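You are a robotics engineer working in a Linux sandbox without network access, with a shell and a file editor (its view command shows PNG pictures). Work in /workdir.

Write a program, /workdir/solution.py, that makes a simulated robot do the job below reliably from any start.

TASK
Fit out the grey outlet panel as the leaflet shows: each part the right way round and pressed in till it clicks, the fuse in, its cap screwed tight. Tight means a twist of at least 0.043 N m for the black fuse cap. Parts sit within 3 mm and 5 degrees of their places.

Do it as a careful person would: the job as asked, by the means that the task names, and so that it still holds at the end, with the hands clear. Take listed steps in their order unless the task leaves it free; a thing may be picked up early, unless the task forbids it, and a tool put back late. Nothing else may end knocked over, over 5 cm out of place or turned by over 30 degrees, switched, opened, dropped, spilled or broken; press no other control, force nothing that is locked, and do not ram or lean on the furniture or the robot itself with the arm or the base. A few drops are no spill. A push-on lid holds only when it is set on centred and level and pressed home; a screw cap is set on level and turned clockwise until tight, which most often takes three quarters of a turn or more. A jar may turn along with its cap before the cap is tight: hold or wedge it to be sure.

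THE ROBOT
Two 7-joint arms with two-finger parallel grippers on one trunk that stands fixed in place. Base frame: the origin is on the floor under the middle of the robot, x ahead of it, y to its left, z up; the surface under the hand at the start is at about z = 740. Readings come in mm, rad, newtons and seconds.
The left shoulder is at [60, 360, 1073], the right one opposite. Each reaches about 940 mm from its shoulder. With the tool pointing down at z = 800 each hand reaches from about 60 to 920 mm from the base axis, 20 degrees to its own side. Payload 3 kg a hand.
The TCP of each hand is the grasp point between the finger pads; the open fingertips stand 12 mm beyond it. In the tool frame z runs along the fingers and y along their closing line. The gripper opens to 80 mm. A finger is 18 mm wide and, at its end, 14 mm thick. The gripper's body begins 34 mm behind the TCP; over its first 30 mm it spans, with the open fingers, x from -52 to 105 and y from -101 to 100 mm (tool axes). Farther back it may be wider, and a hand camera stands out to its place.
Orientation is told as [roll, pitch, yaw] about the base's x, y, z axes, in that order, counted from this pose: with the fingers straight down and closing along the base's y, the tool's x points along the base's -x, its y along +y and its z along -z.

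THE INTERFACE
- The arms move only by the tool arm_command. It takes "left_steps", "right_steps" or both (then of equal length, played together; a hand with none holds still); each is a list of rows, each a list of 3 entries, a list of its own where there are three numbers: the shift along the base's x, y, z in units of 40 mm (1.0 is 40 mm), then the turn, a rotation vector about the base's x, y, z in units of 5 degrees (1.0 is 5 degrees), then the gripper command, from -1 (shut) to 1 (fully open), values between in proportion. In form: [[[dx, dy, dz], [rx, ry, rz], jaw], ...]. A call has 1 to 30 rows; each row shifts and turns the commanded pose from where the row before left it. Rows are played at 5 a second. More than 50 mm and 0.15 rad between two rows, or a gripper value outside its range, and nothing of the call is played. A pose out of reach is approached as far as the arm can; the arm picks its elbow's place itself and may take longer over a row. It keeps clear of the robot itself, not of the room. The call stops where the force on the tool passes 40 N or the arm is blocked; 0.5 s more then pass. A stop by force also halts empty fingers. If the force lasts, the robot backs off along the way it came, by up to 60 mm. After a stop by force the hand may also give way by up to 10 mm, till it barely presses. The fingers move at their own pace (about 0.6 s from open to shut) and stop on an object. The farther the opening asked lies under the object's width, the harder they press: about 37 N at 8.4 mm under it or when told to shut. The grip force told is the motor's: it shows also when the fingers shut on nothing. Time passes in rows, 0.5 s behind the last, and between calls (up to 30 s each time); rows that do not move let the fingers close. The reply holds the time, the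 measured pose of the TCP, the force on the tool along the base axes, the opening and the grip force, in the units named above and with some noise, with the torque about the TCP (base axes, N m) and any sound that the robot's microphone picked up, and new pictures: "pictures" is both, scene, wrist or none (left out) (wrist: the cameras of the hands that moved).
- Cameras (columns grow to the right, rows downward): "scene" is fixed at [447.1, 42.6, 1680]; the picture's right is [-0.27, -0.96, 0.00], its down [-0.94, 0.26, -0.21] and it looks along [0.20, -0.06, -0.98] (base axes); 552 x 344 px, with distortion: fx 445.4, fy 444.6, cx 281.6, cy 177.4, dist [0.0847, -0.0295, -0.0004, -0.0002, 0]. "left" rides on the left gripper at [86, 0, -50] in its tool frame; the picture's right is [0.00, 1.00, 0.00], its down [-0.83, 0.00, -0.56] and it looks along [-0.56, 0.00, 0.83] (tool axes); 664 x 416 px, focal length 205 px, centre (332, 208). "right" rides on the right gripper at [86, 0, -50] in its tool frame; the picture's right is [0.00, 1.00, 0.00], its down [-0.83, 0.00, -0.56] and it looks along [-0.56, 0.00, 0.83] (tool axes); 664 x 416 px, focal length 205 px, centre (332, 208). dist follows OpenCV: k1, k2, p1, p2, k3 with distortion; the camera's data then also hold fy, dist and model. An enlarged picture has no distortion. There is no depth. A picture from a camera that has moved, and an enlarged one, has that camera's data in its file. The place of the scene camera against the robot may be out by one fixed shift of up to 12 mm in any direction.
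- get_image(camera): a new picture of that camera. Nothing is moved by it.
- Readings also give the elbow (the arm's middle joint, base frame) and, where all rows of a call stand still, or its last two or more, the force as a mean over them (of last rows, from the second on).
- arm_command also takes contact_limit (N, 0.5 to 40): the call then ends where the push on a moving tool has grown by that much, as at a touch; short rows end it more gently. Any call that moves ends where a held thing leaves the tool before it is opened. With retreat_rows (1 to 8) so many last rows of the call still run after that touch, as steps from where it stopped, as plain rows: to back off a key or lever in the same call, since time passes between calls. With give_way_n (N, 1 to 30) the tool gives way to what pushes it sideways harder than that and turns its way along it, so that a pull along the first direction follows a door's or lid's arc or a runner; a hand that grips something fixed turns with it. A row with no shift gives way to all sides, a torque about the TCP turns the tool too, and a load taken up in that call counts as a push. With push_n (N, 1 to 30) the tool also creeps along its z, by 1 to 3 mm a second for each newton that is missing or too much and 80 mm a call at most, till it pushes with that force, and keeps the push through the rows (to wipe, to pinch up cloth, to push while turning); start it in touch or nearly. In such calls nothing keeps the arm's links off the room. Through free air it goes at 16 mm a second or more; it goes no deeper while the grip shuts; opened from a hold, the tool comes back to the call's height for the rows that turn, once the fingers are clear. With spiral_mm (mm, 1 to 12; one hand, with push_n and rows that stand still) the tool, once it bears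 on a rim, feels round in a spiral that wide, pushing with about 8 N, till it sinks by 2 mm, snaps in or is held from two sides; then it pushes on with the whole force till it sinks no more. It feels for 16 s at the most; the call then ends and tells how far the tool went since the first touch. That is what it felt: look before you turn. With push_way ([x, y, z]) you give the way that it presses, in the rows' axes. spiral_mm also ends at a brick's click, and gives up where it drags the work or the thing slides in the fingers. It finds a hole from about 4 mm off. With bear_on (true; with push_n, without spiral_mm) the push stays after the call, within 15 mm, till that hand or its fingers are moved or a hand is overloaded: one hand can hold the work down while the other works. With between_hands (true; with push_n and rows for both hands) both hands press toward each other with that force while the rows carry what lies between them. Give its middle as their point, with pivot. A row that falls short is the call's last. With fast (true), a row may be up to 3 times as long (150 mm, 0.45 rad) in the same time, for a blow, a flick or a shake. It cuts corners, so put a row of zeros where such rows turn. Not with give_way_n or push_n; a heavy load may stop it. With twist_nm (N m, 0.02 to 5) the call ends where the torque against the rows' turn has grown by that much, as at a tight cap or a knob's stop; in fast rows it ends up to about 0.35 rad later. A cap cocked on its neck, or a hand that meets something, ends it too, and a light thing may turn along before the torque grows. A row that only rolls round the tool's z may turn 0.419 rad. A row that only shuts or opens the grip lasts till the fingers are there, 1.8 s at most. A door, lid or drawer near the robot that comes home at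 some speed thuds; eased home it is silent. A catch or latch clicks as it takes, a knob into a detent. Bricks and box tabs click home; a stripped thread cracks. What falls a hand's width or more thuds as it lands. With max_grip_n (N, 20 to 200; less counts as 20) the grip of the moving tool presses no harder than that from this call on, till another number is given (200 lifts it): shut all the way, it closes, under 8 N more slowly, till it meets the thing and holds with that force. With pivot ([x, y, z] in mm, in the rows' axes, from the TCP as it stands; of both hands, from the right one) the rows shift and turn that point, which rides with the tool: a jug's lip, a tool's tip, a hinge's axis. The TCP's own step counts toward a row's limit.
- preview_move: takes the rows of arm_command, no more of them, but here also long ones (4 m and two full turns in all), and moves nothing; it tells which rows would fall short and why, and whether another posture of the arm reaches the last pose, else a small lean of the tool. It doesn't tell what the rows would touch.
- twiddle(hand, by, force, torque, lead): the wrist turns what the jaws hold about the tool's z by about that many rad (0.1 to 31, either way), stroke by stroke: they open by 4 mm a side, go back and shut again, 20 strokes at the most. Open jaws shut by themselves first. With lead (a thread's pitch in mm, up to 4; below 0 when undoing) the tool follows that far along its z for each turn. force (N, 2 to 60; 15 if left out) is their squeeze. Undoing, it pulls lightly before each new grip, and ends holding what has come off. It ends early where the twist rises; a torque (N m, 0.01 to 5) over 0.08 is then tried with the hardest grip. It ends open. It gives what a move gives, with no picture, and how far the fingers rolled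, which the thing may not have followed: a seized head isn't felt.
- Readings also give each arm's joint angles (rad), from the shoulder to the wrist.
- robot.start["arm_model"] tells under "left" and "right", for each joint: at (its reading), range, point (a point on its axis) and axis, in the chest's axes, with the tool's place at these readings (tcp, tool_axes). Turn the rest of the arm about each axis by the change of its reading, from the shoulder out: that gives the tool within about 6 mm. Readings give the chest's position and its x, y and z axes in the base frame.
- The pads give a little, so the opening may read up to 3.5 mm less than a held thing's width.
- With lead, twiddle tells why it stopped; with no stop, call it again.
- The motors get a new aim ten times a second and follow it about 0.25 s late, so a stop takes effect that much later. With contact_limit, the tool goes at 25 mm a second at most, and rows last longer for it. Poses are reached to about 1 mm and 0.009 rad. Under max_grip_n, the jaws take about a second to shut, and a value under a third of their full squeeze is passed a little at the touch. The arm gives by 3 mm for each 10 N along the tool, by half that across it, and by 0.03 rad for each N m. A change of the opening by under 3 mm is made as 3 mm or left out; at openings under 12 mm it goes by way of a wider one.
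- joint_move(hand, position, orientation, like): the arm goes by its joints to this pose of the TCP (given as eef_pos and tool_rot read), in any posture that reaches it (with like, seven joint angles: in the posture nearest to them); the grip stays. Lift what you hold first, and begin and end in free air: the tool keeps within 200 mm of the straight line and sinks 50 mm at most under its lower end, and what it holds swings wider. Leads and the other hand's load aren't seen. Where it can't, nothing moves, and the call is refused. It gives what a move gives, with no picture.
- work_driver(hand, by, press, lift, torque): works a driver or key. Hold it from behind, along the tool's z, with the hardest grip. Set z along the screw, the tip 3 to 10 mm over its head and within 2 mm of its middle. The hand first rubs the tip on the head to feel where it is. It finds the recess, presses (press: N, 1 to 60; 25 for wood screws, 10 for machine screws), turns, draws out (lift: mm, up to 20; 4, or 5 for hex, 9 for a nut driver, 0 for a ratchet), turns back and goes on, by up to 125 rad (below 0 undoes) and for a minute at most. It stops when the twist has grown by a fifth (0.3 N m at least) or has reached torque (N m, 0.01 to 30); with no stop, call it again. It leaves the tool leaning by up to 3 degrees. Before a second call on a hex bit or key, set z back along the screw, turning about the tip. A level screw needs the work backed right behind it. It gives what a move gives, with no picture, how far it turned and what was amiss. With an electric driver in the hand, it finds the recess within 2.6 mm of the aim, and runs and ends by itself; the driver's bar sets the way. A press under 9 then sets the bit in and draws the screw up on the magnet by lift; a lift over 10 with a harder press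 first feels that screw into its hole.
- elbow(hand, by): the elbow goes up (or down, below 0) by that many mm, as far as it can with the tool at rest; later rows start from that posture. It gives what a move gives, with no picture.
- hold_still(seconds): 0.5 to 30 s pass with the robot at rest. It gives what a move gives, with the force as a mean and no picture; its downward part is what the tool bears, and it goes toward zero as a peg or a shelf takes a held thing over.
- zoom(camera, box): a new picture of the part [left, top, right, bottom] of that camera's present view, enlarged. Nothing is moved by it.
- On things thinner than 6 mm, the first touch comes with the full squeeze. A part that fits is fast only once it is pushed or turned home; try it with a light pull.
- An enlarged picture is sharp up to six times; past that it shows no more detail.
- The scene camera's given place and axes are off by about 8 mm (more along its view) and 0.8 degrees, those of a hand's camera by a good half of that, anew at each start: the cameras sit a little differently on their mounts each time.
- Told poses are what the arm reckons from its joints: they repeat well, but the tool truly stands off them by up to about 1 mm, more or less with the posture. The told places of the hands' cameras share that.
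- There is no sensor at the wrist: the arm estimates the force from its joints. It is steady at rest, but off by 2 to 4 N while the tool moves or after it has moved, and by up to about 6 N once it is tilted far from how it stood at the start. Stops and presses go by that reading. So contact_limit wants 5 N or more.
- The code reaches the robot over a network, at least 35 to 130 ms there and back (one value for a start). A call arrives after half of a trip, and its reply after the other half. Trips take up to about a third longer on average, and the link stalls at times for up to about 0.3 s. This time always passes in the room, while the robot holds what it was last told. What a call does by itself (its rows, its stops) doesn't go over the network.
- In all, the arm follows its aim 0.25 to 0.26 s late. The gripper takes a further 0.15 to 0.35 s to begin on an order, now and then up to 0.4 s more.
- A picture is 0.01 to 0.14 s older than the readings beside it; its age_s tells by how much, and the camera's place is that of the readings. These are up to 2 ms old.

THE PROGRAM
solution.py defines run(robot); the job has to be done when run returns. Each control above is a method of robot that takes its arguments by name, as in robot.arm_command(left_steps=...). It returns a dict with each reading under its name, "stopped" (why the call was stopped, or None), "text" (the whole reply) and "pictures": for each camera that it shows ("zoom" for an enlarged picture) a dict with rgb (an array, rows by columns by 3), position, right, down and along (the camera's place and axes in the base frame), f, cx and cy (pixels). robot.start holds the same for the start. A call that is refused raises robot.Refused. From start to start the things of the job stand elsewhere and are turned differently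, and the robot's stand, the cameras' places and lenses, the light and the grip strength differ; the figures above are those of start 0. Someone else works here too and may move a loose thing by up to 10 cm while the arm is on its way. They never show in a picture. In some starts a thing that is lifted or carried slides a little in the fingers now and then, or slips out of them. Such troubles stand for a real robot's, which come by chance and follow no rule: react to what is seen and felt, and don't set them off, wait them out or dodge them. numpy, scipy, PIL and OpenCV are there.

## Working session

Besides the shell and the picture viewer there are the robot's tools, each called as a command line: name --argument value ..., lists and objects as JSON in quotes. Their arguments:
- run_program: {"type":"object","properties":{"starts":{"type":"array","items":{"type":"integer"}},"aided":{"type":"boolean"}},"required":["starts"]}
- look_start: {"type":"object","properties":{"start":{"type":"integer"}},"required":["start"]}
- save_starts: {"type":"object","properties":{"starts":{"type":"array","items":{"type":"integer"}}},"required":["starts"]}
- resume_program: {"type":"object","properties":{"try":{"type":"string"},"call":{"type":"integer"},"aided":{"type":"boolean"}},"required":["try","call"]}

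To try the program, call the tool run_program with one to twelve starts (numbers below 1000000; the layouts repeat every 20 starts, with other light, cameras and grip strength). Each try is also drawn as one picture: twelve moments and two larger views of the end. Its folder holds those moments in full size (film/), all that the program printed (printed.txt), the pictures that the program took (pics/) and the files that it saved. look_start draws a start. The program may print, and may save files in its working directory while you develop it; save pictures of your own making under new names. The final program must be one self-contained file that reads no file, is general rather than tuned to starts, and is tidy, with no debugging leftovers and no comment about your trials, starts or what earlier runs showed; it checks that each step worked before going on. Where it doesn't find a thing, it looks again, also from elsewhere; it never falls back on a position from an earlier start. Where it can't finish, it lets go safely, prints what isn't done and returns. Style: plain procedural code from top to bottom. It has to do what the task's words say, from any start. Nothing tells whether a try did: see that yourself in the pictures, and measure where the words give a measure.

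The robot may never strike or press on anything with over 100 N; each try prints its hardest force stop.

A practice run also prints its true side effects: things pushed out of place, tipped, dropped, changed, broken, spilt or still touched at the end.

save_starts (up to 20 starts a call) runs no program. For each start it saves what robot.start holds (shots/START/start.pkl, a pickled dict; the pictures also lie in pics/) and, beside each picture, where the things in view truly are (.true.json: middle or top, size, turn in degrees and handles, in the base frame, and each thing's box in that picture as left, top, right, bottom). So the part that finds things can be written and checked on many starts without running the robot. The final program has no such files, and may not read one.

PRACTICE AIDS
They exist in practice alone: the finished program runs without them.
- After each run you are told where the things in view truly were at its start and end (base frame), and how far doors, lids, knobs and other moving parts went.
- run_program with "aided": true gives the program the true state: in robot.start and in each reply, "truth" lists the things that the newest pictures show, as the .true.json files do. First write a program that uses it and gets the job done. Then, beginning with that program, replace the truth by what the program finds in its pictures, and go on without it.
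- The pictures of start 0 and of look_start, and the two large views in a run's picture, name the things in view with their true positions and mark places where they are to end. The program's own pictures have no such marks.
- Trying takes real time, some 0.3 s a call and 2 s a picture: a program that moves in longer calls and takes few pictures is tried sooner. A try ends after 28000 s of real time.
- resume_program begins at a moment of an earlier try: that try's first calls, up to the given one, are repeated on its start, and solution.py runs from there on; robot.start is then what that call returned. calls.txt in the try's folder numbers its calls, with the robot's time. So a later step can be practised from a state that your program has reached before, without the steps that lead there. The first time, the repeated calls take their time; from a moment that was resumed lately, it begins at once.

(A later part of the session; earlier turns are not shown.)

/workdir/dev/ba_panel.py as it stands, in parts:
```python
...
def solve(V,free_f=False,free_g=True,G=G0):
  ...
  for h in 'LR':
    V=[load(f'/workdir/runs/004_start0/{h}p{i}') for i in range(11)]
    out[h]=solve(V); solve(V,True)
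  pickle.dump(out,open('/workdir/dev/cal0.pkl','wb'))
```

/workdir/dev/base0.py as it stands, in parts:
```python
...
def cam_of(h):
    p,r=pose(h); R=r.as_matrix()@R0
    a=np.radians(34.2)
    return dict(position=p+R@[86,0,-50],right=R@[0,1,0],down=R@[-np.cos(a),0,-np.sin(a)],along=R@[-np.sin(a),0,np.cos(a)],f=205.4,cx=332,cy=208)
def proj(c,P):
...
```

View /workdir/view/m.png

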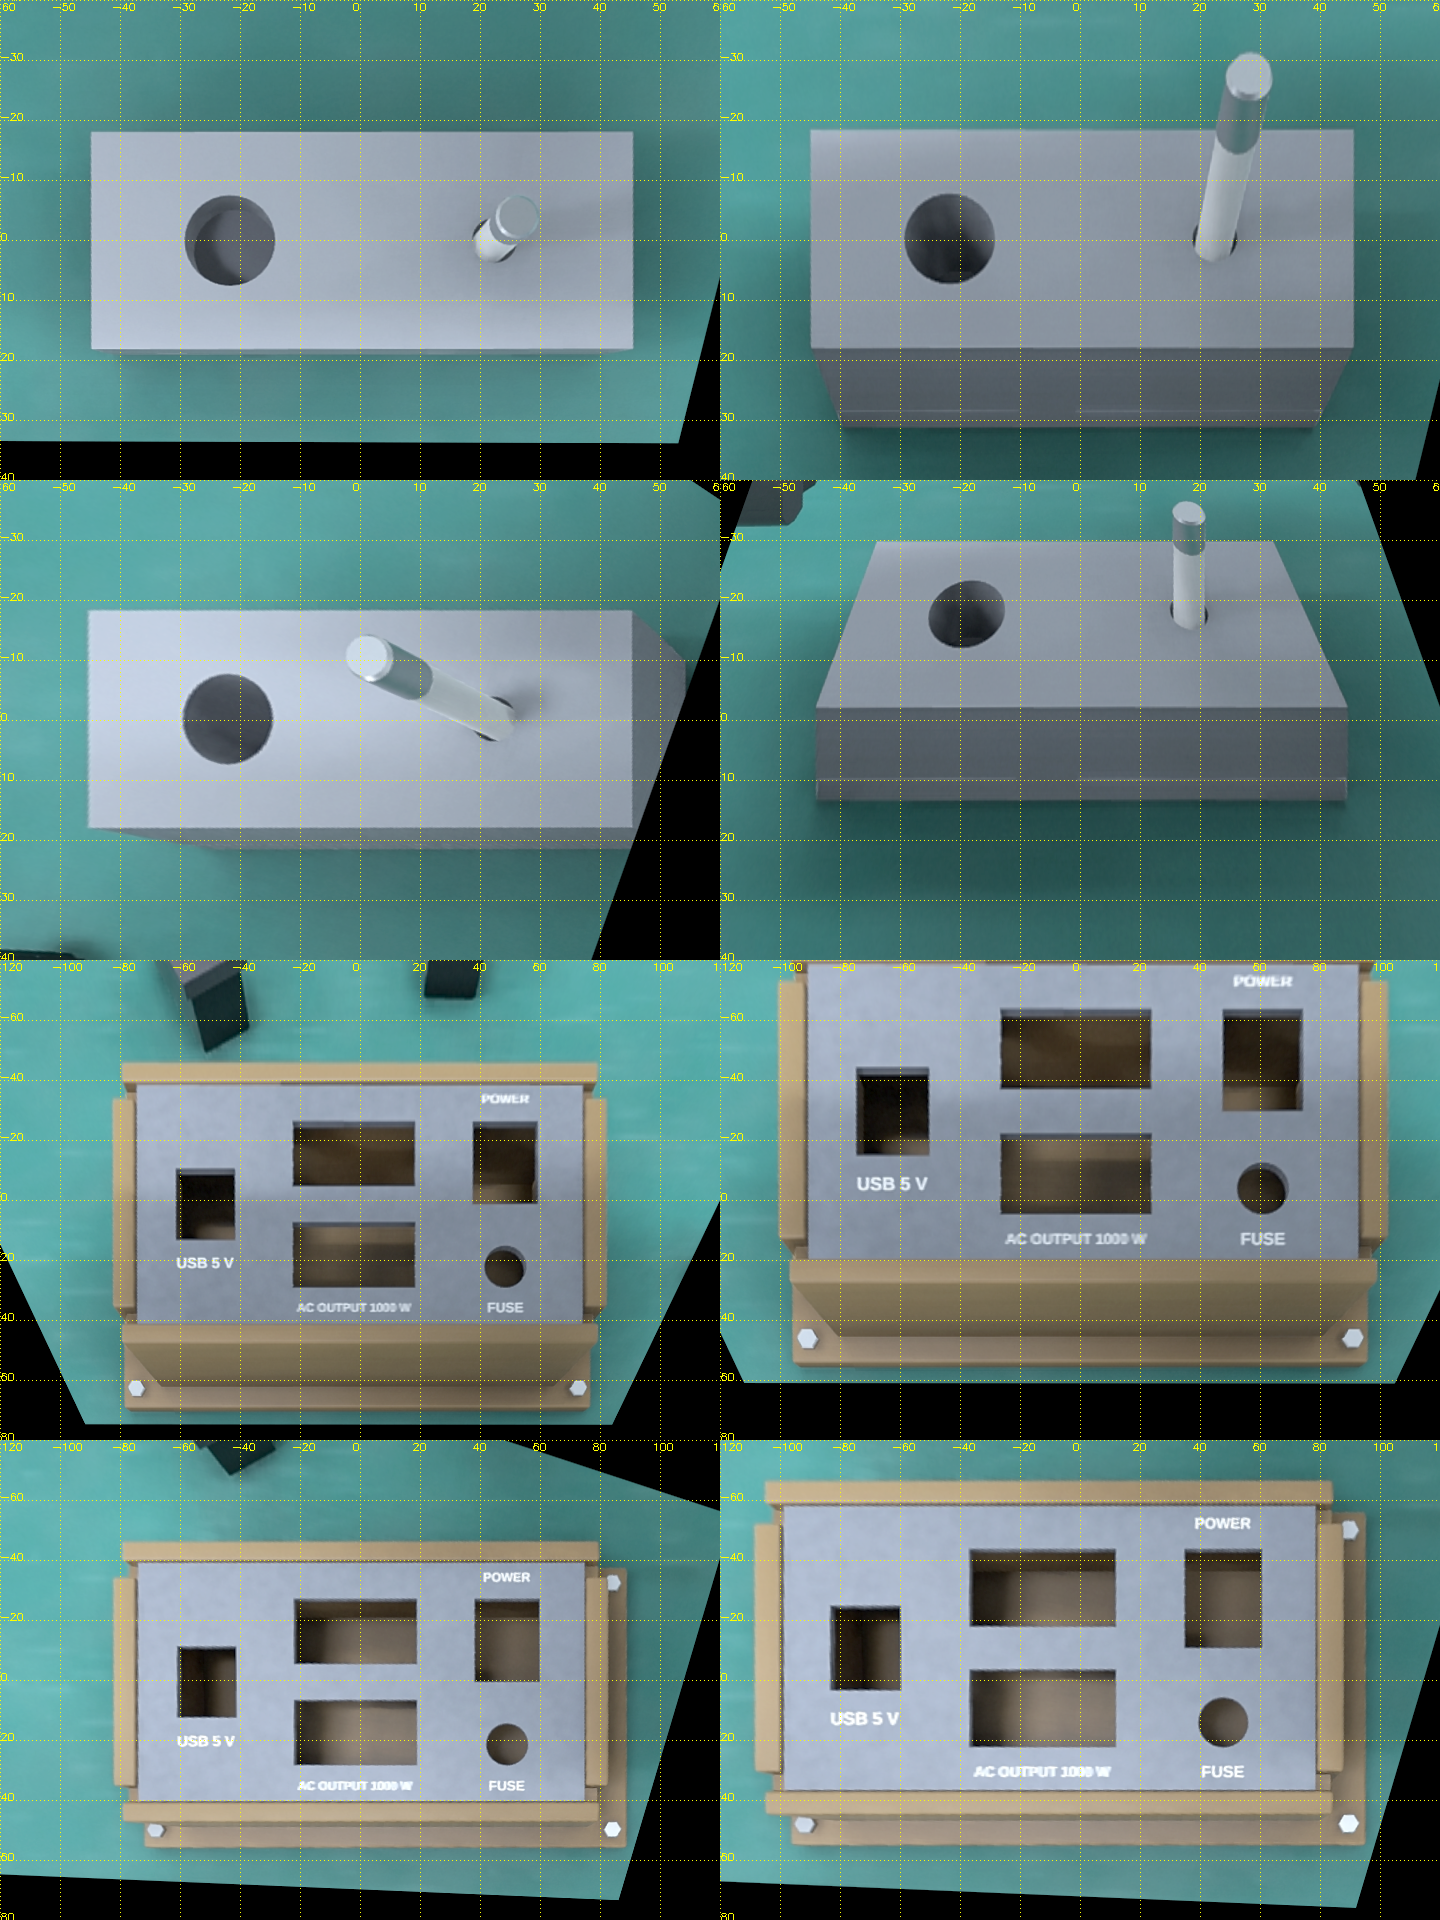

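```bash
cd /workdir; cat > dev/p0_geom.py <<'EOF'
"""Fits out the outlet panel as its leaflet shows.

Lengths are in mm and angles in degrees; a pose is a 4 x 4 matrix in the base frame.
Everything is found by fitting edge models to the pictures of the hand cameras.
"""
import itertools

import cv2
import numpy as np
from scipy.ndimage import map_coordinates
from scipy.optimize import least_squares
from scipy.spatial import ConvexHull
from scipy.spatial.transform import Rotation


# ---------------------------------------------------------------- geometry

def turn(x=0.0, y=0.0, z=0.0):
    """The pose that only turns, by this rotation vector."""
    pose = np.eye(4)
    pose[:3, :3] = Rotation.from_rotvec([x, y, z], degrees=True).as_matrix()
    return pose


def shift(x=0.0, y=0.0, z=0.0):
    pose = np.eye(4)
    pose[:3, 3] = x, y, z
    return pose


def apply(pose, points):
    return np.asarray(points, float) @ pose[:3, :3].T + pose[:3, 3]


def inverse(pose):
    return np.linalg.inv(pose)


def rotation_between(first, second):
    """The rotation vector, in base axes, that takes the first pose's axes to the second's."""
    return Rotation.from_matrix(second[:3, :3] @ first[:3, :3].T).as_rotvec(degrees=True)


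def angle_between(a, b):
    return np.degrees(np.arctan2(np.linalg.norm(np.cross(a, b)), np.dot(a, b)))


def heading(vector):
    return np.degrees(np.arctan2(vector[1], vector[0]))


def wrap(angle):
    return (angle + 180.0) % 360.0 - 180.0


def rectangle(x, y, length, width, z):
    return [(x + a * length / 2, y + b * width / 2, z) for a, b in ((1, 1), (-1, 1), (-1, -1), (1, -1))]


def circle(x, y, radius, z, corners=32):
    return [(x + radius * np.cos(a), y + radius * np.sin(a), z) for a in np.arange(corners) * 2 * np.pi / corners]


def box(xs, ys, zs):
    return list(itertools.product(xs, ys, zs))


def lathe(*rings):
    """Corners of a round solid, from its (radius, z) profile."""
    return [point for radius, z in rings for point in circle(0, 0, radius, z)]


def solid(corners):
    """A convex solid: its corners, its face planes and its edges with the normals on both sides."""
    corners = np.array(corners, float)
    hull = ConvexHull(corners)
    normals = hull.equations[:, :3]
    edges = [(*corners[np.delete(hull.simplices[i], k)], normals[i], normals[j])
             for i, others in enumerate(hull.neighbors) for k, j in enumerate(others)
             if j > i and normals[i] @ normals[j] < 0.9999]
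    planes = np.unique(hull.equations.round(5), axis=0)
    return {"corners": corners[hull.vertices], "planes": planes, "edges": edges}


def moved(body, pose):
    normals = body["planes"][:, :3] @ pose[:3, :3].T
    planes = np.column_stack([normals, body["planes"][:, 3] - normals @ pose[:3, 3]])
    return {"corners": apply(pose, body["corners"]), "planes": planes}


def outside(body, points):
    """How far each point lies outside a solid, at the least."""
    return (points @ body["planes"][:, :3].T + body["planes"][:, 3]).max(axis=1)


def edge_model(solids, marks=(), spacing=1.2):
    """Points along the edges of convex solids and along flat marks, whose corners run anticlockwise."""
    solids = [solid(corners) for corners in solids]
    lines = [(*edge, False) for body in solids for edge in body["edges"]]
    for mark in map(np.array, marks):
        normal = np.cross(mark[1] - mark[0], mark[2] - mark[1])
        normal /= np.linalg.norm(normal)
        lines += [(a, b, normal, normal, True) for a, b in zip(mark, np.roll(mark, -1, axis=0))]
    rows = []
    for a, b, first, second, is_mark in lines:
        length = np.linalg.norm(b - a)
        count = max(1, round(length / spacing))
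        sharp = is_mark or first @ second < 0.75
        rows += [(a + (b - a) * (k + 0.5) / count, (b - a) / length, first, second, sharp, is_mark)
                 for k in range(count)]
    model = dict(zip(("points", "tangents", "first", "second", "sharp", "mark"), map(np.array, zip(*rows))))
    model["solids"] = solids
    model["corners"] = np.vstack([body["corners"] for body in solids])
    model["middle"] = (model["corners"].min(axis=0) + model["corners"].max(axis=0)) / 2
    return model

EOF
cat > dev/p2_fit.py <<'EOF'

# ---------------------------------------------------------------- fitting models to pictures

def project(view, points):
    local = (points - view["camera"][:3, 3]) @ view["camera"][:3, :3]
    return view["centre"] + view["f"] * local[..., :2] / np.maximum(local[..., 2:], 1.0)


def on_level(view, pixels, z):
    """Where the rays through these pixels meet the level plane at height z."""
    flat = (np.asarray(pixels, float) - view["centre"]) / view["f"]
    rays = np.concatenate([flat, np.ones_like(flat[..., :1])], axis=-1) @ view["camera"][:3, :3].T
    eye = view["camera"][:3, 3]
    return eye + rays * (z - eye[2]) / np.minimum(rays[..., 2:], -1e-3)


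def pixels_per_mm(view, point):
    return view["f"] / max(1.0, (point - view["camera"][:3, 3]) @ view["camera"][:3, 2])


def hidden(points, eye, bodies):
    """Which points have one of the solids between them and the eye."""
    rays = eye - points
    rays /= np.linalg.norm(rays, axis=1, keepdims=True)
    blocked = np.zeros(len(points), bool)
    for body in bodies:
        normals = body["planes"][:, :3]
        height, climb = points @ normals.T + body["planes"][:, 3] + 0.03, rays @ normals.T
        crossing = -height / np.where(np.abs(climb) < 1e-9, 1e-9, climb)
        enter = np.where(climb < 0, crossing, 0.0).max(axis=1, initial=0.0)
        leave = np.where(climb >= 0, crossing, np.linalg.norm(eye - points, axis=1)[:, None]).min(axis=1)
        blocked |= enter < leave
    return blocked


def visible_edges(model, pose, view, blockers=()):
    """The model's edge points that show in the view: their indices, pixels and normals in the picture."""
    eye = apply(inverse(pose), view["camera"][:3, 3])
    sight = eye - model["points"]
    sight /= np.linalg.norm(sight, axis=1, keepdims=True)
    first, second = (sight * model["first"]).sum(axis=1), (sight * model["second"]).sum(axis=1)
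    outline = (first > 0) != (second > 0)
    index = np.flatnonzero(outline | (model["sharp"] & (np.minimum(first, second) > 0.15)))
    index = index[~hidden(model["points"][index], eye, model["solids"])]
    points = apply(pose, model["points"][index])
    pixels = project(view, points)
    along = project(view, points + 0.2 * model["tangents"][index] @ pose[:3, :3].T) - pixels
    height, width = view["rgb"].shape[:2]
    keep = (pixels > 4).all(axis=1) & (pixels < (width - 5, height - 5)).all(axis=1)
    keep &= ~hidden(points, view["camera"][:3, 3], [*view["fingers"], *blockers])
    along /= np.linalg.norm(along, axis=1, keepdims=True) + 1e-12
    return index[keep], pixels[keep], np.column_stack([-along[:, 1], along[:, 0]])[keep]


def add_edges(view):
    """Adds a smoothed copy of the picture and the contrast that counts as a clear edge in it."""
    smooth = cv2.GaussianBlur(view["rgb"].astype(np.float32), (0, 0), 1.0)
    rows, columns = np.gradient(smooth, axis=(0, 1))
    contrast = np.sqrt((rows ** 2 + columns ** 2).sum(axis=2)) / (smooth.mean(axis=2) + 30)
    view.update(smooth=smooth, slopes=(columns, rows), clear=max(0.03, 3.5 * float(np.median(contrast))))
    return view


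def edge_maps(view, slack):
    """For each of 12 directions, how clear an edge that way lies within slack pixels (0 to 1)."""
    key = ("maps", slack)
    if key not in view:
        columns, rows = view["slopes"]
        scale = (view["smooth"].mean(axis=2) + 30) * view["clear"]
        xx, yy, xy = (columns ** 2).sum(axis=2), (rows ** 2).sum(axis=2), (columns * rows).sum(axis=2)
        strength = np.clip(np.sqrt(xx + yy) / scale - 0.4, 0, 1.2) / 1.2
        direction = 0.5 * np.arctan2(2 * xy, xx - yy)
        disc = cv2.getStructuringElement(cv2.MORPH_ELLIPSE, (2 * slack + 1, 2 * slack + 1))
        view[key] = np.stack([cv2.dilate((strength * np.cos(direction - k * np.pi / 12) ** 16).astype(np.float32), disc)
                              for k in range(12)])
    return view[key]


def search(model, view, poses, shifts, slack_mm, blockers=()):
    """Tries each pose at each shift; returns (score, pose) for the best shift of each pose, best first."""
    results = []
    maps = edge_maps(view, max(1, round(slack_mm * pixels_per_mm(view, apply(poses[0], model["middle"])))))
    for pose in poses:
        index, _, normals = visible_edges(model, pose, view, blockers)
        step = 1 + len(index) // 150
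        index, normals = index[::step], normals[::step]
        if len(index) < 8:
            continue
        bins = np.round(np.arctan2(normals[:, 1], normals[:, 0]) * 12 / np.pi).astype(int) % 12
        pixels = np.round(project(view, apply(pose, model["points"][index]) + shifts[:, None])).astype(int)
        columns, rows = pixels[..., 0].clip(0, maps.shape[2] - 1), pixels[..., 1].clip(0, maps.shape[1] - 1)
        scores = maps[bins, rows, columns].mean(axis=1)
        near_best = scores > scores.max() - 0.01
        centre = shifts[near_best].mean(axis=0)
        best = np.argmin(np.where(near_best, np.linalg.norm(shifts - centre, axis=1), np.inf))
        results.append((float(scores[best]), shift(*shifts[best]) @ pose))
    return sorted(results, key=lambda result: -result[0])


def match_edges(view, pixels, normals, reach):
    """Seeks an edge within reach pixels along each normal; returns its offsets and how clear it is."""
    offsets = np.linspace(-reach - 1, reach + 1, 2 * int(min(2 * reach, 40)) + 5)
    tangents = normals[:, ::-1] * (1, -1)
    at = (pixels[:, None, None] + normals[:, None, None] * offsets[:, None, None]
          + tangents[:, None, None] * np.array([-2.0, 0.0, 2.0])[:, None])
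    profile = np.stack([map_coordinates(view["smooth"][..., c], [at[..., 1], at[..., 0]], order=1, mode="nearest")
                        for c in range(3)], axis=-1).mean(axis=2)
    slope = np.linalg.norm(np.gradient(profile, offsets, axis=1), axis=2)
    strength = slope / (profile.mean(axis=2) + 30) / view["clear"]
    peak = (slope[:, 1:-1] >= slope[:, :-2]) & (slope[:, 1:-1] >= slope[:, 2:])
    merit = peak * np.minimum(strength[:, 1:-1], 6) ** 0.7 * np.exp(-(offsets[1:-1] / reach) ** 2)
    best, rows = merit.argmax(axis=1) + 1, np.arange(len(pixels))
    before, top, after = slope[rows, best - 1], slope[rows, best], slope[rows, best + 1]
    fraction = np.clip(0.5 * (before - after) / np.minimum(before - 2 * top + after, -1e-9), -0.5, 0.5)
    clear = np.clip(strength[rows, best] - 0.4, 0, 1) * (merit.max(axis=1) > 0)
    return offsets[best] + fraction * (offsets[1] - offsets[0]), clear


def nudged(pose, pivot, axes, step):
    """The pose shifted by step[:3] and turned by step[3:] about the pivot, both in the given axes."""
    return shift(*(pivot + axes @ step[:3])) @ turn(*(axes @ step[3:])) @ shift(*-pivot) @ pose


def refine(model, pose, views, spread, axes=np.eye(3), reach=2.0, blockers=()):
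    """Fits a pose to the views. spread is how far it may be off, along and about the given axes.

    Returns the pose and its support: the share of the model's visible edges that the views confirm.
    """
    pivot, spread, step = apply(pose, model["middle"]), np.array(spread, float), np.zeros(6)
    for reach_mm in (reach, reach, reach / 2, reach / 3, 0.0, 0.0):
        matches = []
        for view in views:
            index, pixels, normals = visible_edges(model, nudged(pose, pivot, axes, step), view, blockers)
            scale = pixels_per_mm(view, pivot)
            window = max(2.5, 0.4 * scale, reach_mm * scale)
            offsets, clear = match_edges(view, pixels, normals, window)
            matches.append((view, model["points"][index], pixels + normals * offsets[:, None], normals, clear,
                            np.full(len(index), window / 3)))

        def misses(trial):
            fitted = nudged(pose, pivot, axes, trial)
            return np.concatenate([((project(view, apply(fitted, points)) - found) * normals).sum(axis=1) / noise
                                   for view, points, found, normals, _, noise in matches])

        clear = np.concatenate([match[4] for match in matches])
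        if len(clear) < 8:
            return pose, 0.0
        base = misses(step)
        slopes = np.column_stack([(misses(step + 0.01 * unit) - base) / 0.01 for unit in np.eye(6)])
        change = np.zeros(6)
        for _ in range(5):
            weights = 0.3 * clear / (1 + (base + slopes @ change) ** 2)
            normal = slopes.T @ (slopes * weights[:, None]) + np.diag(spread ** -2)
            change = -np.linalg.solve(normal, slopes.T @ (weights * base) + step / spread ** 2)
        step += change
    return nudged(pose, pivot, axes, step), float(np.mean(clear * (np.abs(misses(step)) < 2)))

EOF
cat > dev/dbg.py <<'EOF'
def draw(view, items, name=None, gamma=0.75):
    im=(255*(view['rgb']/255.)**gamma).astype(np.uint8).copy()
    for k,(model,pose) in enumerate(items):
        _,px,_=visible_edges(model,pose,view)
        for u,v in px: cv2.circle(im,(int(round(u*16)),int(round(v*16))),12,((255,255,0),(255,0,255),(0,255,255))[k%3],-1,cv2.LINE_AA,4)
    if name: cv2.imwrite(name,im[:,:,::-1])
    return im
def montage(ims,cols,name,sc=1):
    ims=[cv2.resize(i,(int(664*sc),int(416*sc)),interpolation=cv2.INTER_AREA) for i in ims]
    while len(ims)%cols: ims.append(np.zeros_like(ims[0]))
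    cv2.imwrite('/workdir/view/'+name+'.png',np.vstack([np.hstack(ims[i:i+cols]) for i in range(0,len(ims),cols)])[:,:,::-1])
EOF
cat > dev/dims.py <<'EOF'
import pickle,sys
for f in ('p0_geom','p2_fit','dbg'): exec(open('/workdir/dev/'+f+'.py').read())
np.set_printoptions(precision=2,suppress=True,linewidth=200)
C=pickle.load(open('/workdir/dev/cal0.pkl','rb'))
def load(n,h):
    n='/workdir/runs/'+n
    d=pickle.load(open(n+'.pkl','rb')); cam=np.eye(4)
    cam[:3,:3]=Rotation.from_matrix(np.array([d['right'],d['down'],d['along']]).T).as_matrix(); cam[:3,3]=d['position']
    c=C[h]; cam=cam@shift(*c[:3])@turn(*np.degrees(c[3:6]))
    return add_edges(dict(rgb=cv2.imread(n+'.png')[:,:,::-1].copy(),camera=cam,f=d['f'],centre=np.array([d['cx'],d['cy']])-.5,fingers=[]))
def hexa(a,b,c,z): return [(c,b,z),(0,a,z),(-c,b,z),(-c,-b,z),(0,-a,z),(c,-b,z)]
def mains(g): return [box((-13,13),(-23,23),(0,g[0])),box((-g[1],g[1]),(-g[2],g[2]),(-g[3],0))],[rectangle(g[4],0,g[5],g[6],g[0]),hexa(g[7],g[8],g[9],g[0])]
def usb(g): return [box((-g[13],g[13]),(-12,12),(0,g[0])),box((-g[1],g[1]),(-g[2],g[2]),(-g[3],0))],[rectangle(g[4],0,g[5],g[6],g[0]),rectangle(g[7],0,g[5],g[6],g[0]),circle(g[8],0,g[9],g[0],10),rectangle(g[4]+g[10],0,g[11],g[12],g[0]),rectangle(g[7]+g[10],0,g[11],g[12],g[0])]
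def rocker(g):
    t,a,w,h0,h1,h2=g[0],g[4],g[5],g[6],g[7],g[8]
    zi=lambda x:h1+(h2-h1)*x/a; zo=lambda x:h1+(h0-h1)*(-x)/a
    return [box((-g[14],g[14]),(-12.5,12.5),(0,t)),box((-g[1],g[1]),(-g[2],g[2]),(-g[3],0)),
      [(x,y,z) for y in(-w,w) for x,z in((-a,t),(-a,h0),(0,h1),(0,t))],[(x,y,z) for y in(-w,w) for x,z in((a,t),(a,h2),(0,h1),(0,t))]],[[(x,y,zi(x)) for x,y,_ in rectangle(g[9],0,g[10],g[11],0)],[(x,y,zo(x)) for x,y,_ in circle(g[12],0,g[13],0,14)]]
def socket(g): return [lathe((g[0],0),(g[0],g[1])),lathe((g[2],g[1]),(g[2],10)),lathe((g[3],0),(g[3],-g[4]),(g[5],-26))],[circle(0,0,g[6],10,16)]
def cap(g): return [lathe((g[0],0),(g[0],g[1]))],[]
def fitdims(fn,g,views,pose0,cols=3):
    g=np.array(g,float); poses=[]
    m=edge_model(*fn(g))
    for v in views:
        S=np.array([(x,y,0) for x in np.arange(-4,4.1,.5) for y in np.arange(-4,4.1,.5)])
        poses.append(search(m,v,[pose0],S,.5)[0][1])
    for it in range(8):
        m=edge_model(*fn(g)); poses=[refine(m,p,[v],[1,1,.3,.5,.5,1],reach=1.)[0] for p,v in zip(poses,views)]
        J=[];r=[];w=[]
        for k,(p,v) in enumerate(zip(poses,views)):
            idx,px,n=visible_edges(m,p,v); s=pixels_per_mm(v,p[:3,3]); off,cl=match_edges(v,px,n,s*(.9 if it<4 else .45))
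            cols_=[]
            for i in range(len(g)):
                # move each sample with the parameter
                g2=g.copy(); g2[i]+=1e-4; m2=edge_model(*fn(g2))
                from scipy.spatial import cKDTree
                j=cKDTree(m2['points']).query(m['points'][idx])[1]; d=m2['points'][j]-m['points'][idx]; d[np.linalg.norm(d,axis=1)>1e-3]=0
                cols_.append(((project(v,apply(p,m['points'][idx]+d))-px)*n).sum(1)/1e-4)
            P=np.zeros((len(idx),6*len(views)))
            for i in range(6): P[:,6*k+i]=((project(v,apply(nudged(p,p[:3,3],np.eye(3),np.eye(6)[i]*1e-3),m['points'][idx]))-px)*n).sum(1)/1e-3
            J.append(np.hstack([np.array(cols_).T,P])); r.append(off); w.append(cl/(1+(off/2)**2))
        J=np.vstack(J);r=np.concatenate(r);w=np.concatenate(w)
        pri=np.r_[np.ones(len(g))*10,np.tile([1,1,300,30,30,1],len(views))]
        d=np.linalg.solve(J.T@(J*w[:,None])+np.diag(pri),J.T@(w*r)); g+=d[:len(g)]
    print(fn.__name__,g,'rms',np.sqrt((w*r*r).sum()/w.sum()))
    for p,v in zip(poses,views): print('   ',p[:3,3],rotation_between(pose0,p),refine(m,p,[v],[1,1,.3,.5,.5,1],reach=1.)[1])
    return [draw(v,[(m,p)]) for p,v in zip(poses,views)]
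V=lambda n,k,h='L':[load('004_start0/%s%d'%(n,i),h) for i in range(k)]
ims=[]
ims+=fitdims(mains,[3,10.5,20.1,21,10.6,2.6,8,17.7,10.8,8.3],V('mains',5),shift(655,258,761.8)@turn(z=-85))[1:4]
ims+=fitdims(usb,[3,11.5,9.5,21,5.9,5.7,13,-3,-10,1.6,1,2.1,11,14],V('usb',5),shift(764,216,761.8)@turn(z=57))[1:4]
ims+=fitdims(rocker,[2.5,13.5,10.5,21,11.7,9.2,3.5,4.3,8,6.2,5.7,1.2,-6,2.7,16],V('rocker',5),shift(760,-9,761.8)@turn(z=-1))[1:4]
ims+=fitdims(socket,[9.3,3,5.2,6.6,24,5.5,3.5],V('socket',5),shift(482,-7,749.5)@turn(z=157)@turn(y=-84)@shift(0,0,8))[2:5]
ims+=fitdims(cap,[8.7,17],V('cap',4,'R'),shift(628,-116,739))[0:3]
montage(ims,3,'m',.8)
EOF
time python3 dev/dims.py
```

```text
mains [ 2.96 10.81 20.45 20.16 10.75  2.58  8.18 17.9  10.95  8.43] rms 0.4165390015026035
    [656.16 257.5  761.38] [-0.18  0.14 -0.25] 1.0
    [656.22 259.   761.14] [-0.23  0.   -0.22] 0.9158310294151306
    [656.61 258.28 760.99] [-0.1   0.35 -0.43] 0.8680726885795593
    [655.47 259.04 761.  ] [-0.03 -0.18 -0.19] 0.8357750177383423
    [654.95 258.15 761.2 ] [ 0.07 -0.25 -0.25] 0.825766384601593
usb [ 3.82 11.63  9.63 18.86  6.05  5.77 13.07 -2.86 -9.77  1.71  0.98  2.04 11.04 13.79] rms 0.813384439380663
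    [765.15 215.24 761.31] [ 0.61 -0.75  0.21] 0.9285714030265808
    [763.06 217.06 761.92] [-0.01 -0.1   0.31] 0.7969478964805603
    [764.51 218.53 762.54] [-0.16 -0.08  0.27] 0.7645553946495056
    [762.93 214.88 761.95] [-0.22 -0.41  0.15] 0.8744385242462158
    [764.29 214.9  760.94] [-0.66 -1.08 -0.04] 0.9356861710548401
rocker [ 2.03 13.67 10.74 20.45 11.44  8.99  4.05  5.07  8.57  6.17  5.63  1.2  -5.96  2.88 15.87] rms 0.7281849409043641
    [761.56  -8.71 761.16] [0.29 0.12 0.5 ] 0.8417159914970398
    [759.6   -7.83 761.16] [-0.26 -0.1   0.32] 0.8073923587799072
    [761.06  -8.27 760.63] [-0.24 -0.22  0.68] 0.8129618763923645
    [758.97  -8.82 761.41] [-0.01 -0.31  0.24] 0.7475051879882812
    [759.19  -8.34 760.83] [ 0.04 -0.3   0.31] 0.7911292910575867
socket [ 9.35  3.    5.36  6.73 23.76  5.48  3.51] rms 0.5766295544490588
    [490.3  -11.39 749.5 ] [0.17 0.03 0.11] 0.9516112208366394
    [488.95  -9.8  749.92] [0.16 0.32 0.37] 0.9722115993499756
    [490.24 -10.53 749.4 ] [ 0.05  0.19 -0.04] 0.9946236610412598
    [489.17 -10.11 748.96] [-0.29 -0.59 -0.03] 0.9835129976272583
    [489.18 -11.56 749.91] [-0.45 -0.69  0.05] 0.9604783654212952
cap [ 8.8  16.57] rms 1.023668565306674
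    [ 627.7  -116.33  738.6 ] [ 0.1  -0.01  0.57] 0.8331449031829834
    [ 626.77 -116.32  739.98] [0.03 0.13 1.62] 0.9537726640701294
    [ 628.37 -115.5   738.65] [ 0.09 -0.33 -0.72] 0.8648648858070374
    [ 627.64 -117.05  738.67] [-0.25  0.01  0.22] 0.8904109597206116
real	0m22.798s
user	0m25.935s
sys	0m0.299s
```

View /workdir/view/m.png

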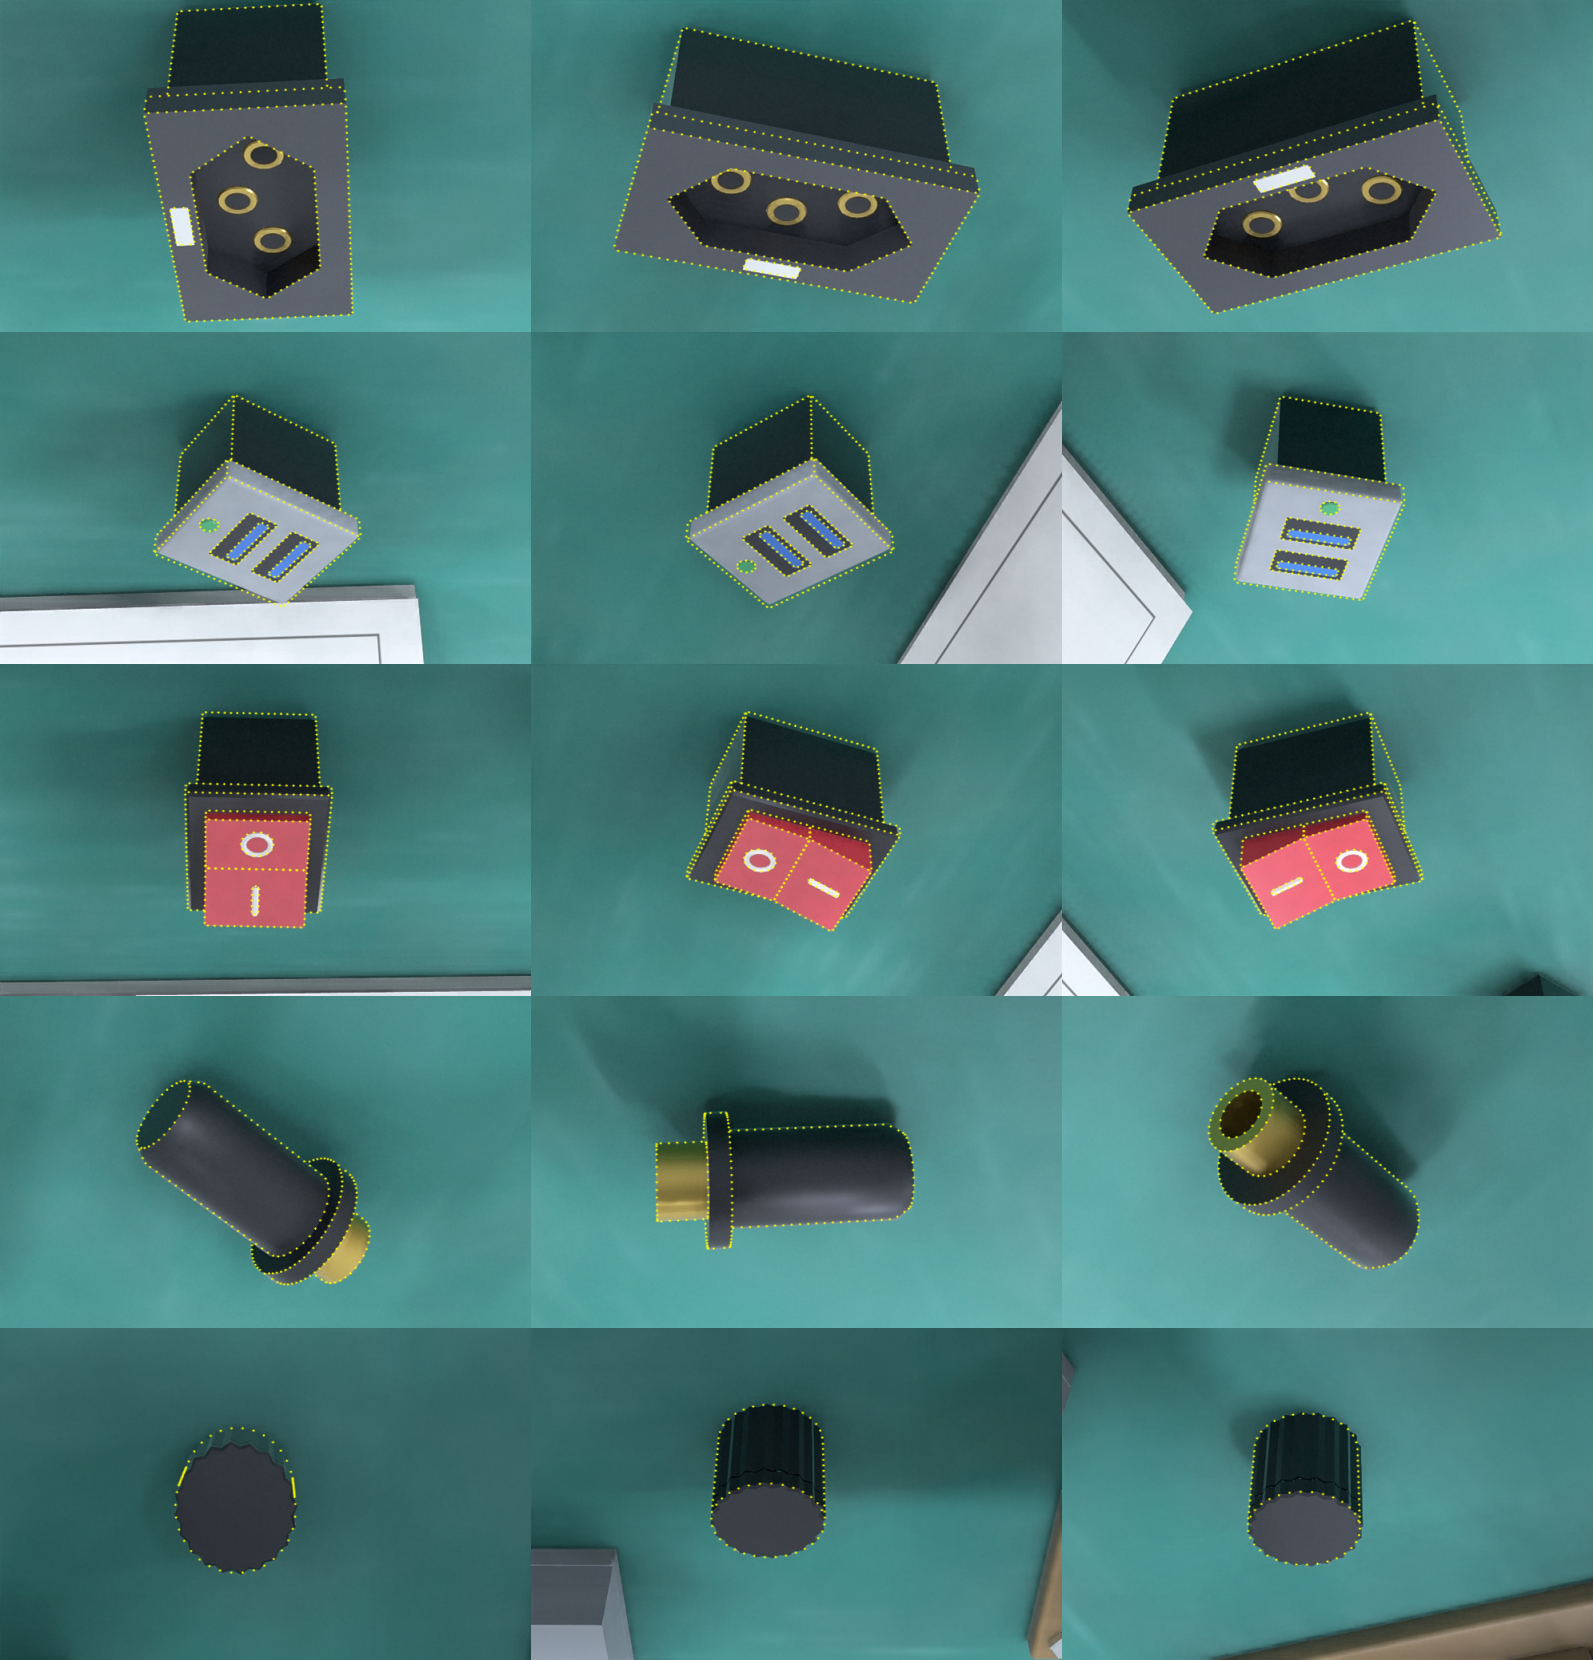

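```bash
cd /workdir; python3 - <<'EOF'
s=open('dev/dims.py').read()
i=s.index('def mains(g)'); j=s.index('def socket(g)')
s=s[:i]+'''def taper(a,b,d,t): return rectangle(0,0,2*a,2*b,0)+rectangle(0,0,2*(a-t),2*(b-t),-d)
def rounded(a,b,t,c): return rectangle(0,0,2*a,2*b,0)+rectangle(0,0,2*a,2*b,t-c)+rectangle(0,0,2*(a-c),2*(b-c),t)
def mains(g): return [box((-13,13),(-23,23),(0,g[0])),taper(g[1],g[2],g[3],g[10])],[rectangle(g[4],0,g[5],g[6],g[0]),hexa(g[7],g[8],g[9],g[0])]
def usb(g): return [box((-g[13],g[13]),(-g[15],g[15]),(g[16],g[17])),taper(g[1],g[2],g[3],g[14])],[rectangle(g[4],0,g[5],g[6],4),rectangle(g[7],0,g[5],g[6],4),circle(g[8],0,g[9],4.2,10),rectangle(g[4]+g[10],0,g[11],g[12],4),rectangle(g[7]+g[10],0,g[11],g[12],4)]
def rocker(g):
    t,a,w,h0,h1,h2=g[0],g[4],g[5],g[6],g[7],g[8]
    zi=lambda x:h1+(h2-h1)*x/a; zo=lambda x:h1+(h0-h1)*(-x)/a
    return [box((-g[14],g[14]),(-12.4,12.4),(0.1,t)),taper(g[1],g[2],g[3],g[15]),
      [(x,y,z) for y in(-w,w) for x,z in((-a,t),(-a,h0),(0,h1),(0,t))],[(x,y,z) for y in(-w,w) for x,z in((a,t),(a,h2),(0,h1),(0,t))]],[[(x,y,zi(x)) for x,y,_ in rectangle(g[9],0,g[10],g[11],0)],[(x,y,zo(x)) for x,y,_ in circle(g[12],0,g[13],0,14)]]
'''+s[j:]
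i=s.index('ims+=fitdims(mains'); 
s=s[:i]+'''ims+=fitdims(mains,[4,10.8,20.4,20,10.7,2.6,8.1,17.9,10.9,8.4,.2],V('mains',5),shift(655,258,760.4)@turn(z=-85))[1:5]
ims+=fitdims(usb,[4,11.7,9.7,20,6,5.7,13,-3,-9.8,1.6,1,2.1,11,13.8,.2,11.8,.2,3.8],V('usb',5),shift(764,216,760.8)@turn(z=57))[1:5]
ims+=fitdims(rocker,[2.9,13.7,10.7,20,11.5,9,4.3,5.3,9,6.2,5.7,1.2,-6,2.8,15.9,.2],V('rocker',5),shift(760,-9,760.6)@turn(z=-1))[1:5]
montage(ims,3,'m',.8)
'''
open('dev/dims.py','w').write(s)
EOF
python3 dev/dims.py
```

```text
mains [ 4.56 10.81 20.46 18.57 10.75  2.58  8.18 17.9  10.96  8.43 -0.01] rms 0.34365599330224317
    [656.15 257.49 759.75] [-0.19  0.25 -0.25] 1.0
    [656.24 259.   759.5 ] [-0.23 -0.01 -0.22] 1.0
    [656.58 258.27 759.37] [-0.11  0.24 -0.33] 0.9526813626289368
    [655.5  259.08 759.34] [ 0.01 -0.2  -0.22] 0.9938452839851379
    [654.92 258.2  759.53] [ 0.09 -0.23 -0.24] 0.9612286686897278
usb [ 4.   11.72  9.75 19.12  5.91  5.77 13.07 -3.   -9.93  1.71  0.98  2.04 11.04 13.8   0.02 11.82 -0.2   3.49] rms 0.43525608608368577
    [764.99 215.29 761.95] [-0.15  0.63  0.18] 0.9809523820877075
    [764.21 217.12 760.97] [-0.24 -0.51  0.26] 0.9743516445159912
    [765.18 216.9  760.89] [-0.5  -0.03  0.18] 0.9969969987869263
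    [763.28 215.62 761.33] [ 0.14 -0.21  0.28] 0.9802143573760986
    [764.22 215.04 760.96] [0.27 0.06 0.26] 0.9390369057655334
rocker [ 2.85 13.75 10.82 19.99 11.47  9.06  4.33  5.4   9.    6.21  5.64  1.21 -5.95  2.89 15.8   0.14] rms 0.7900233994714105
    [761.57  -8.69 760.82] [ 0.34 -0.16  0.44] 0.8461787104606628
    [759.79  -7.82 760.59] [-0.22  0.85  0.38] 0.8516157865524292
    [761.13  -8.53 760.02] [ 0.52 -0.14  0.75] 0.7880347967147827
    [759.07  -8.51 760.77] [-0.74 -0.09  0.2 ] 0.7414376139640808
    [759.21  -8.15 760.26] [-0.87 -0.23  0.19] 0.8286946415901184
```

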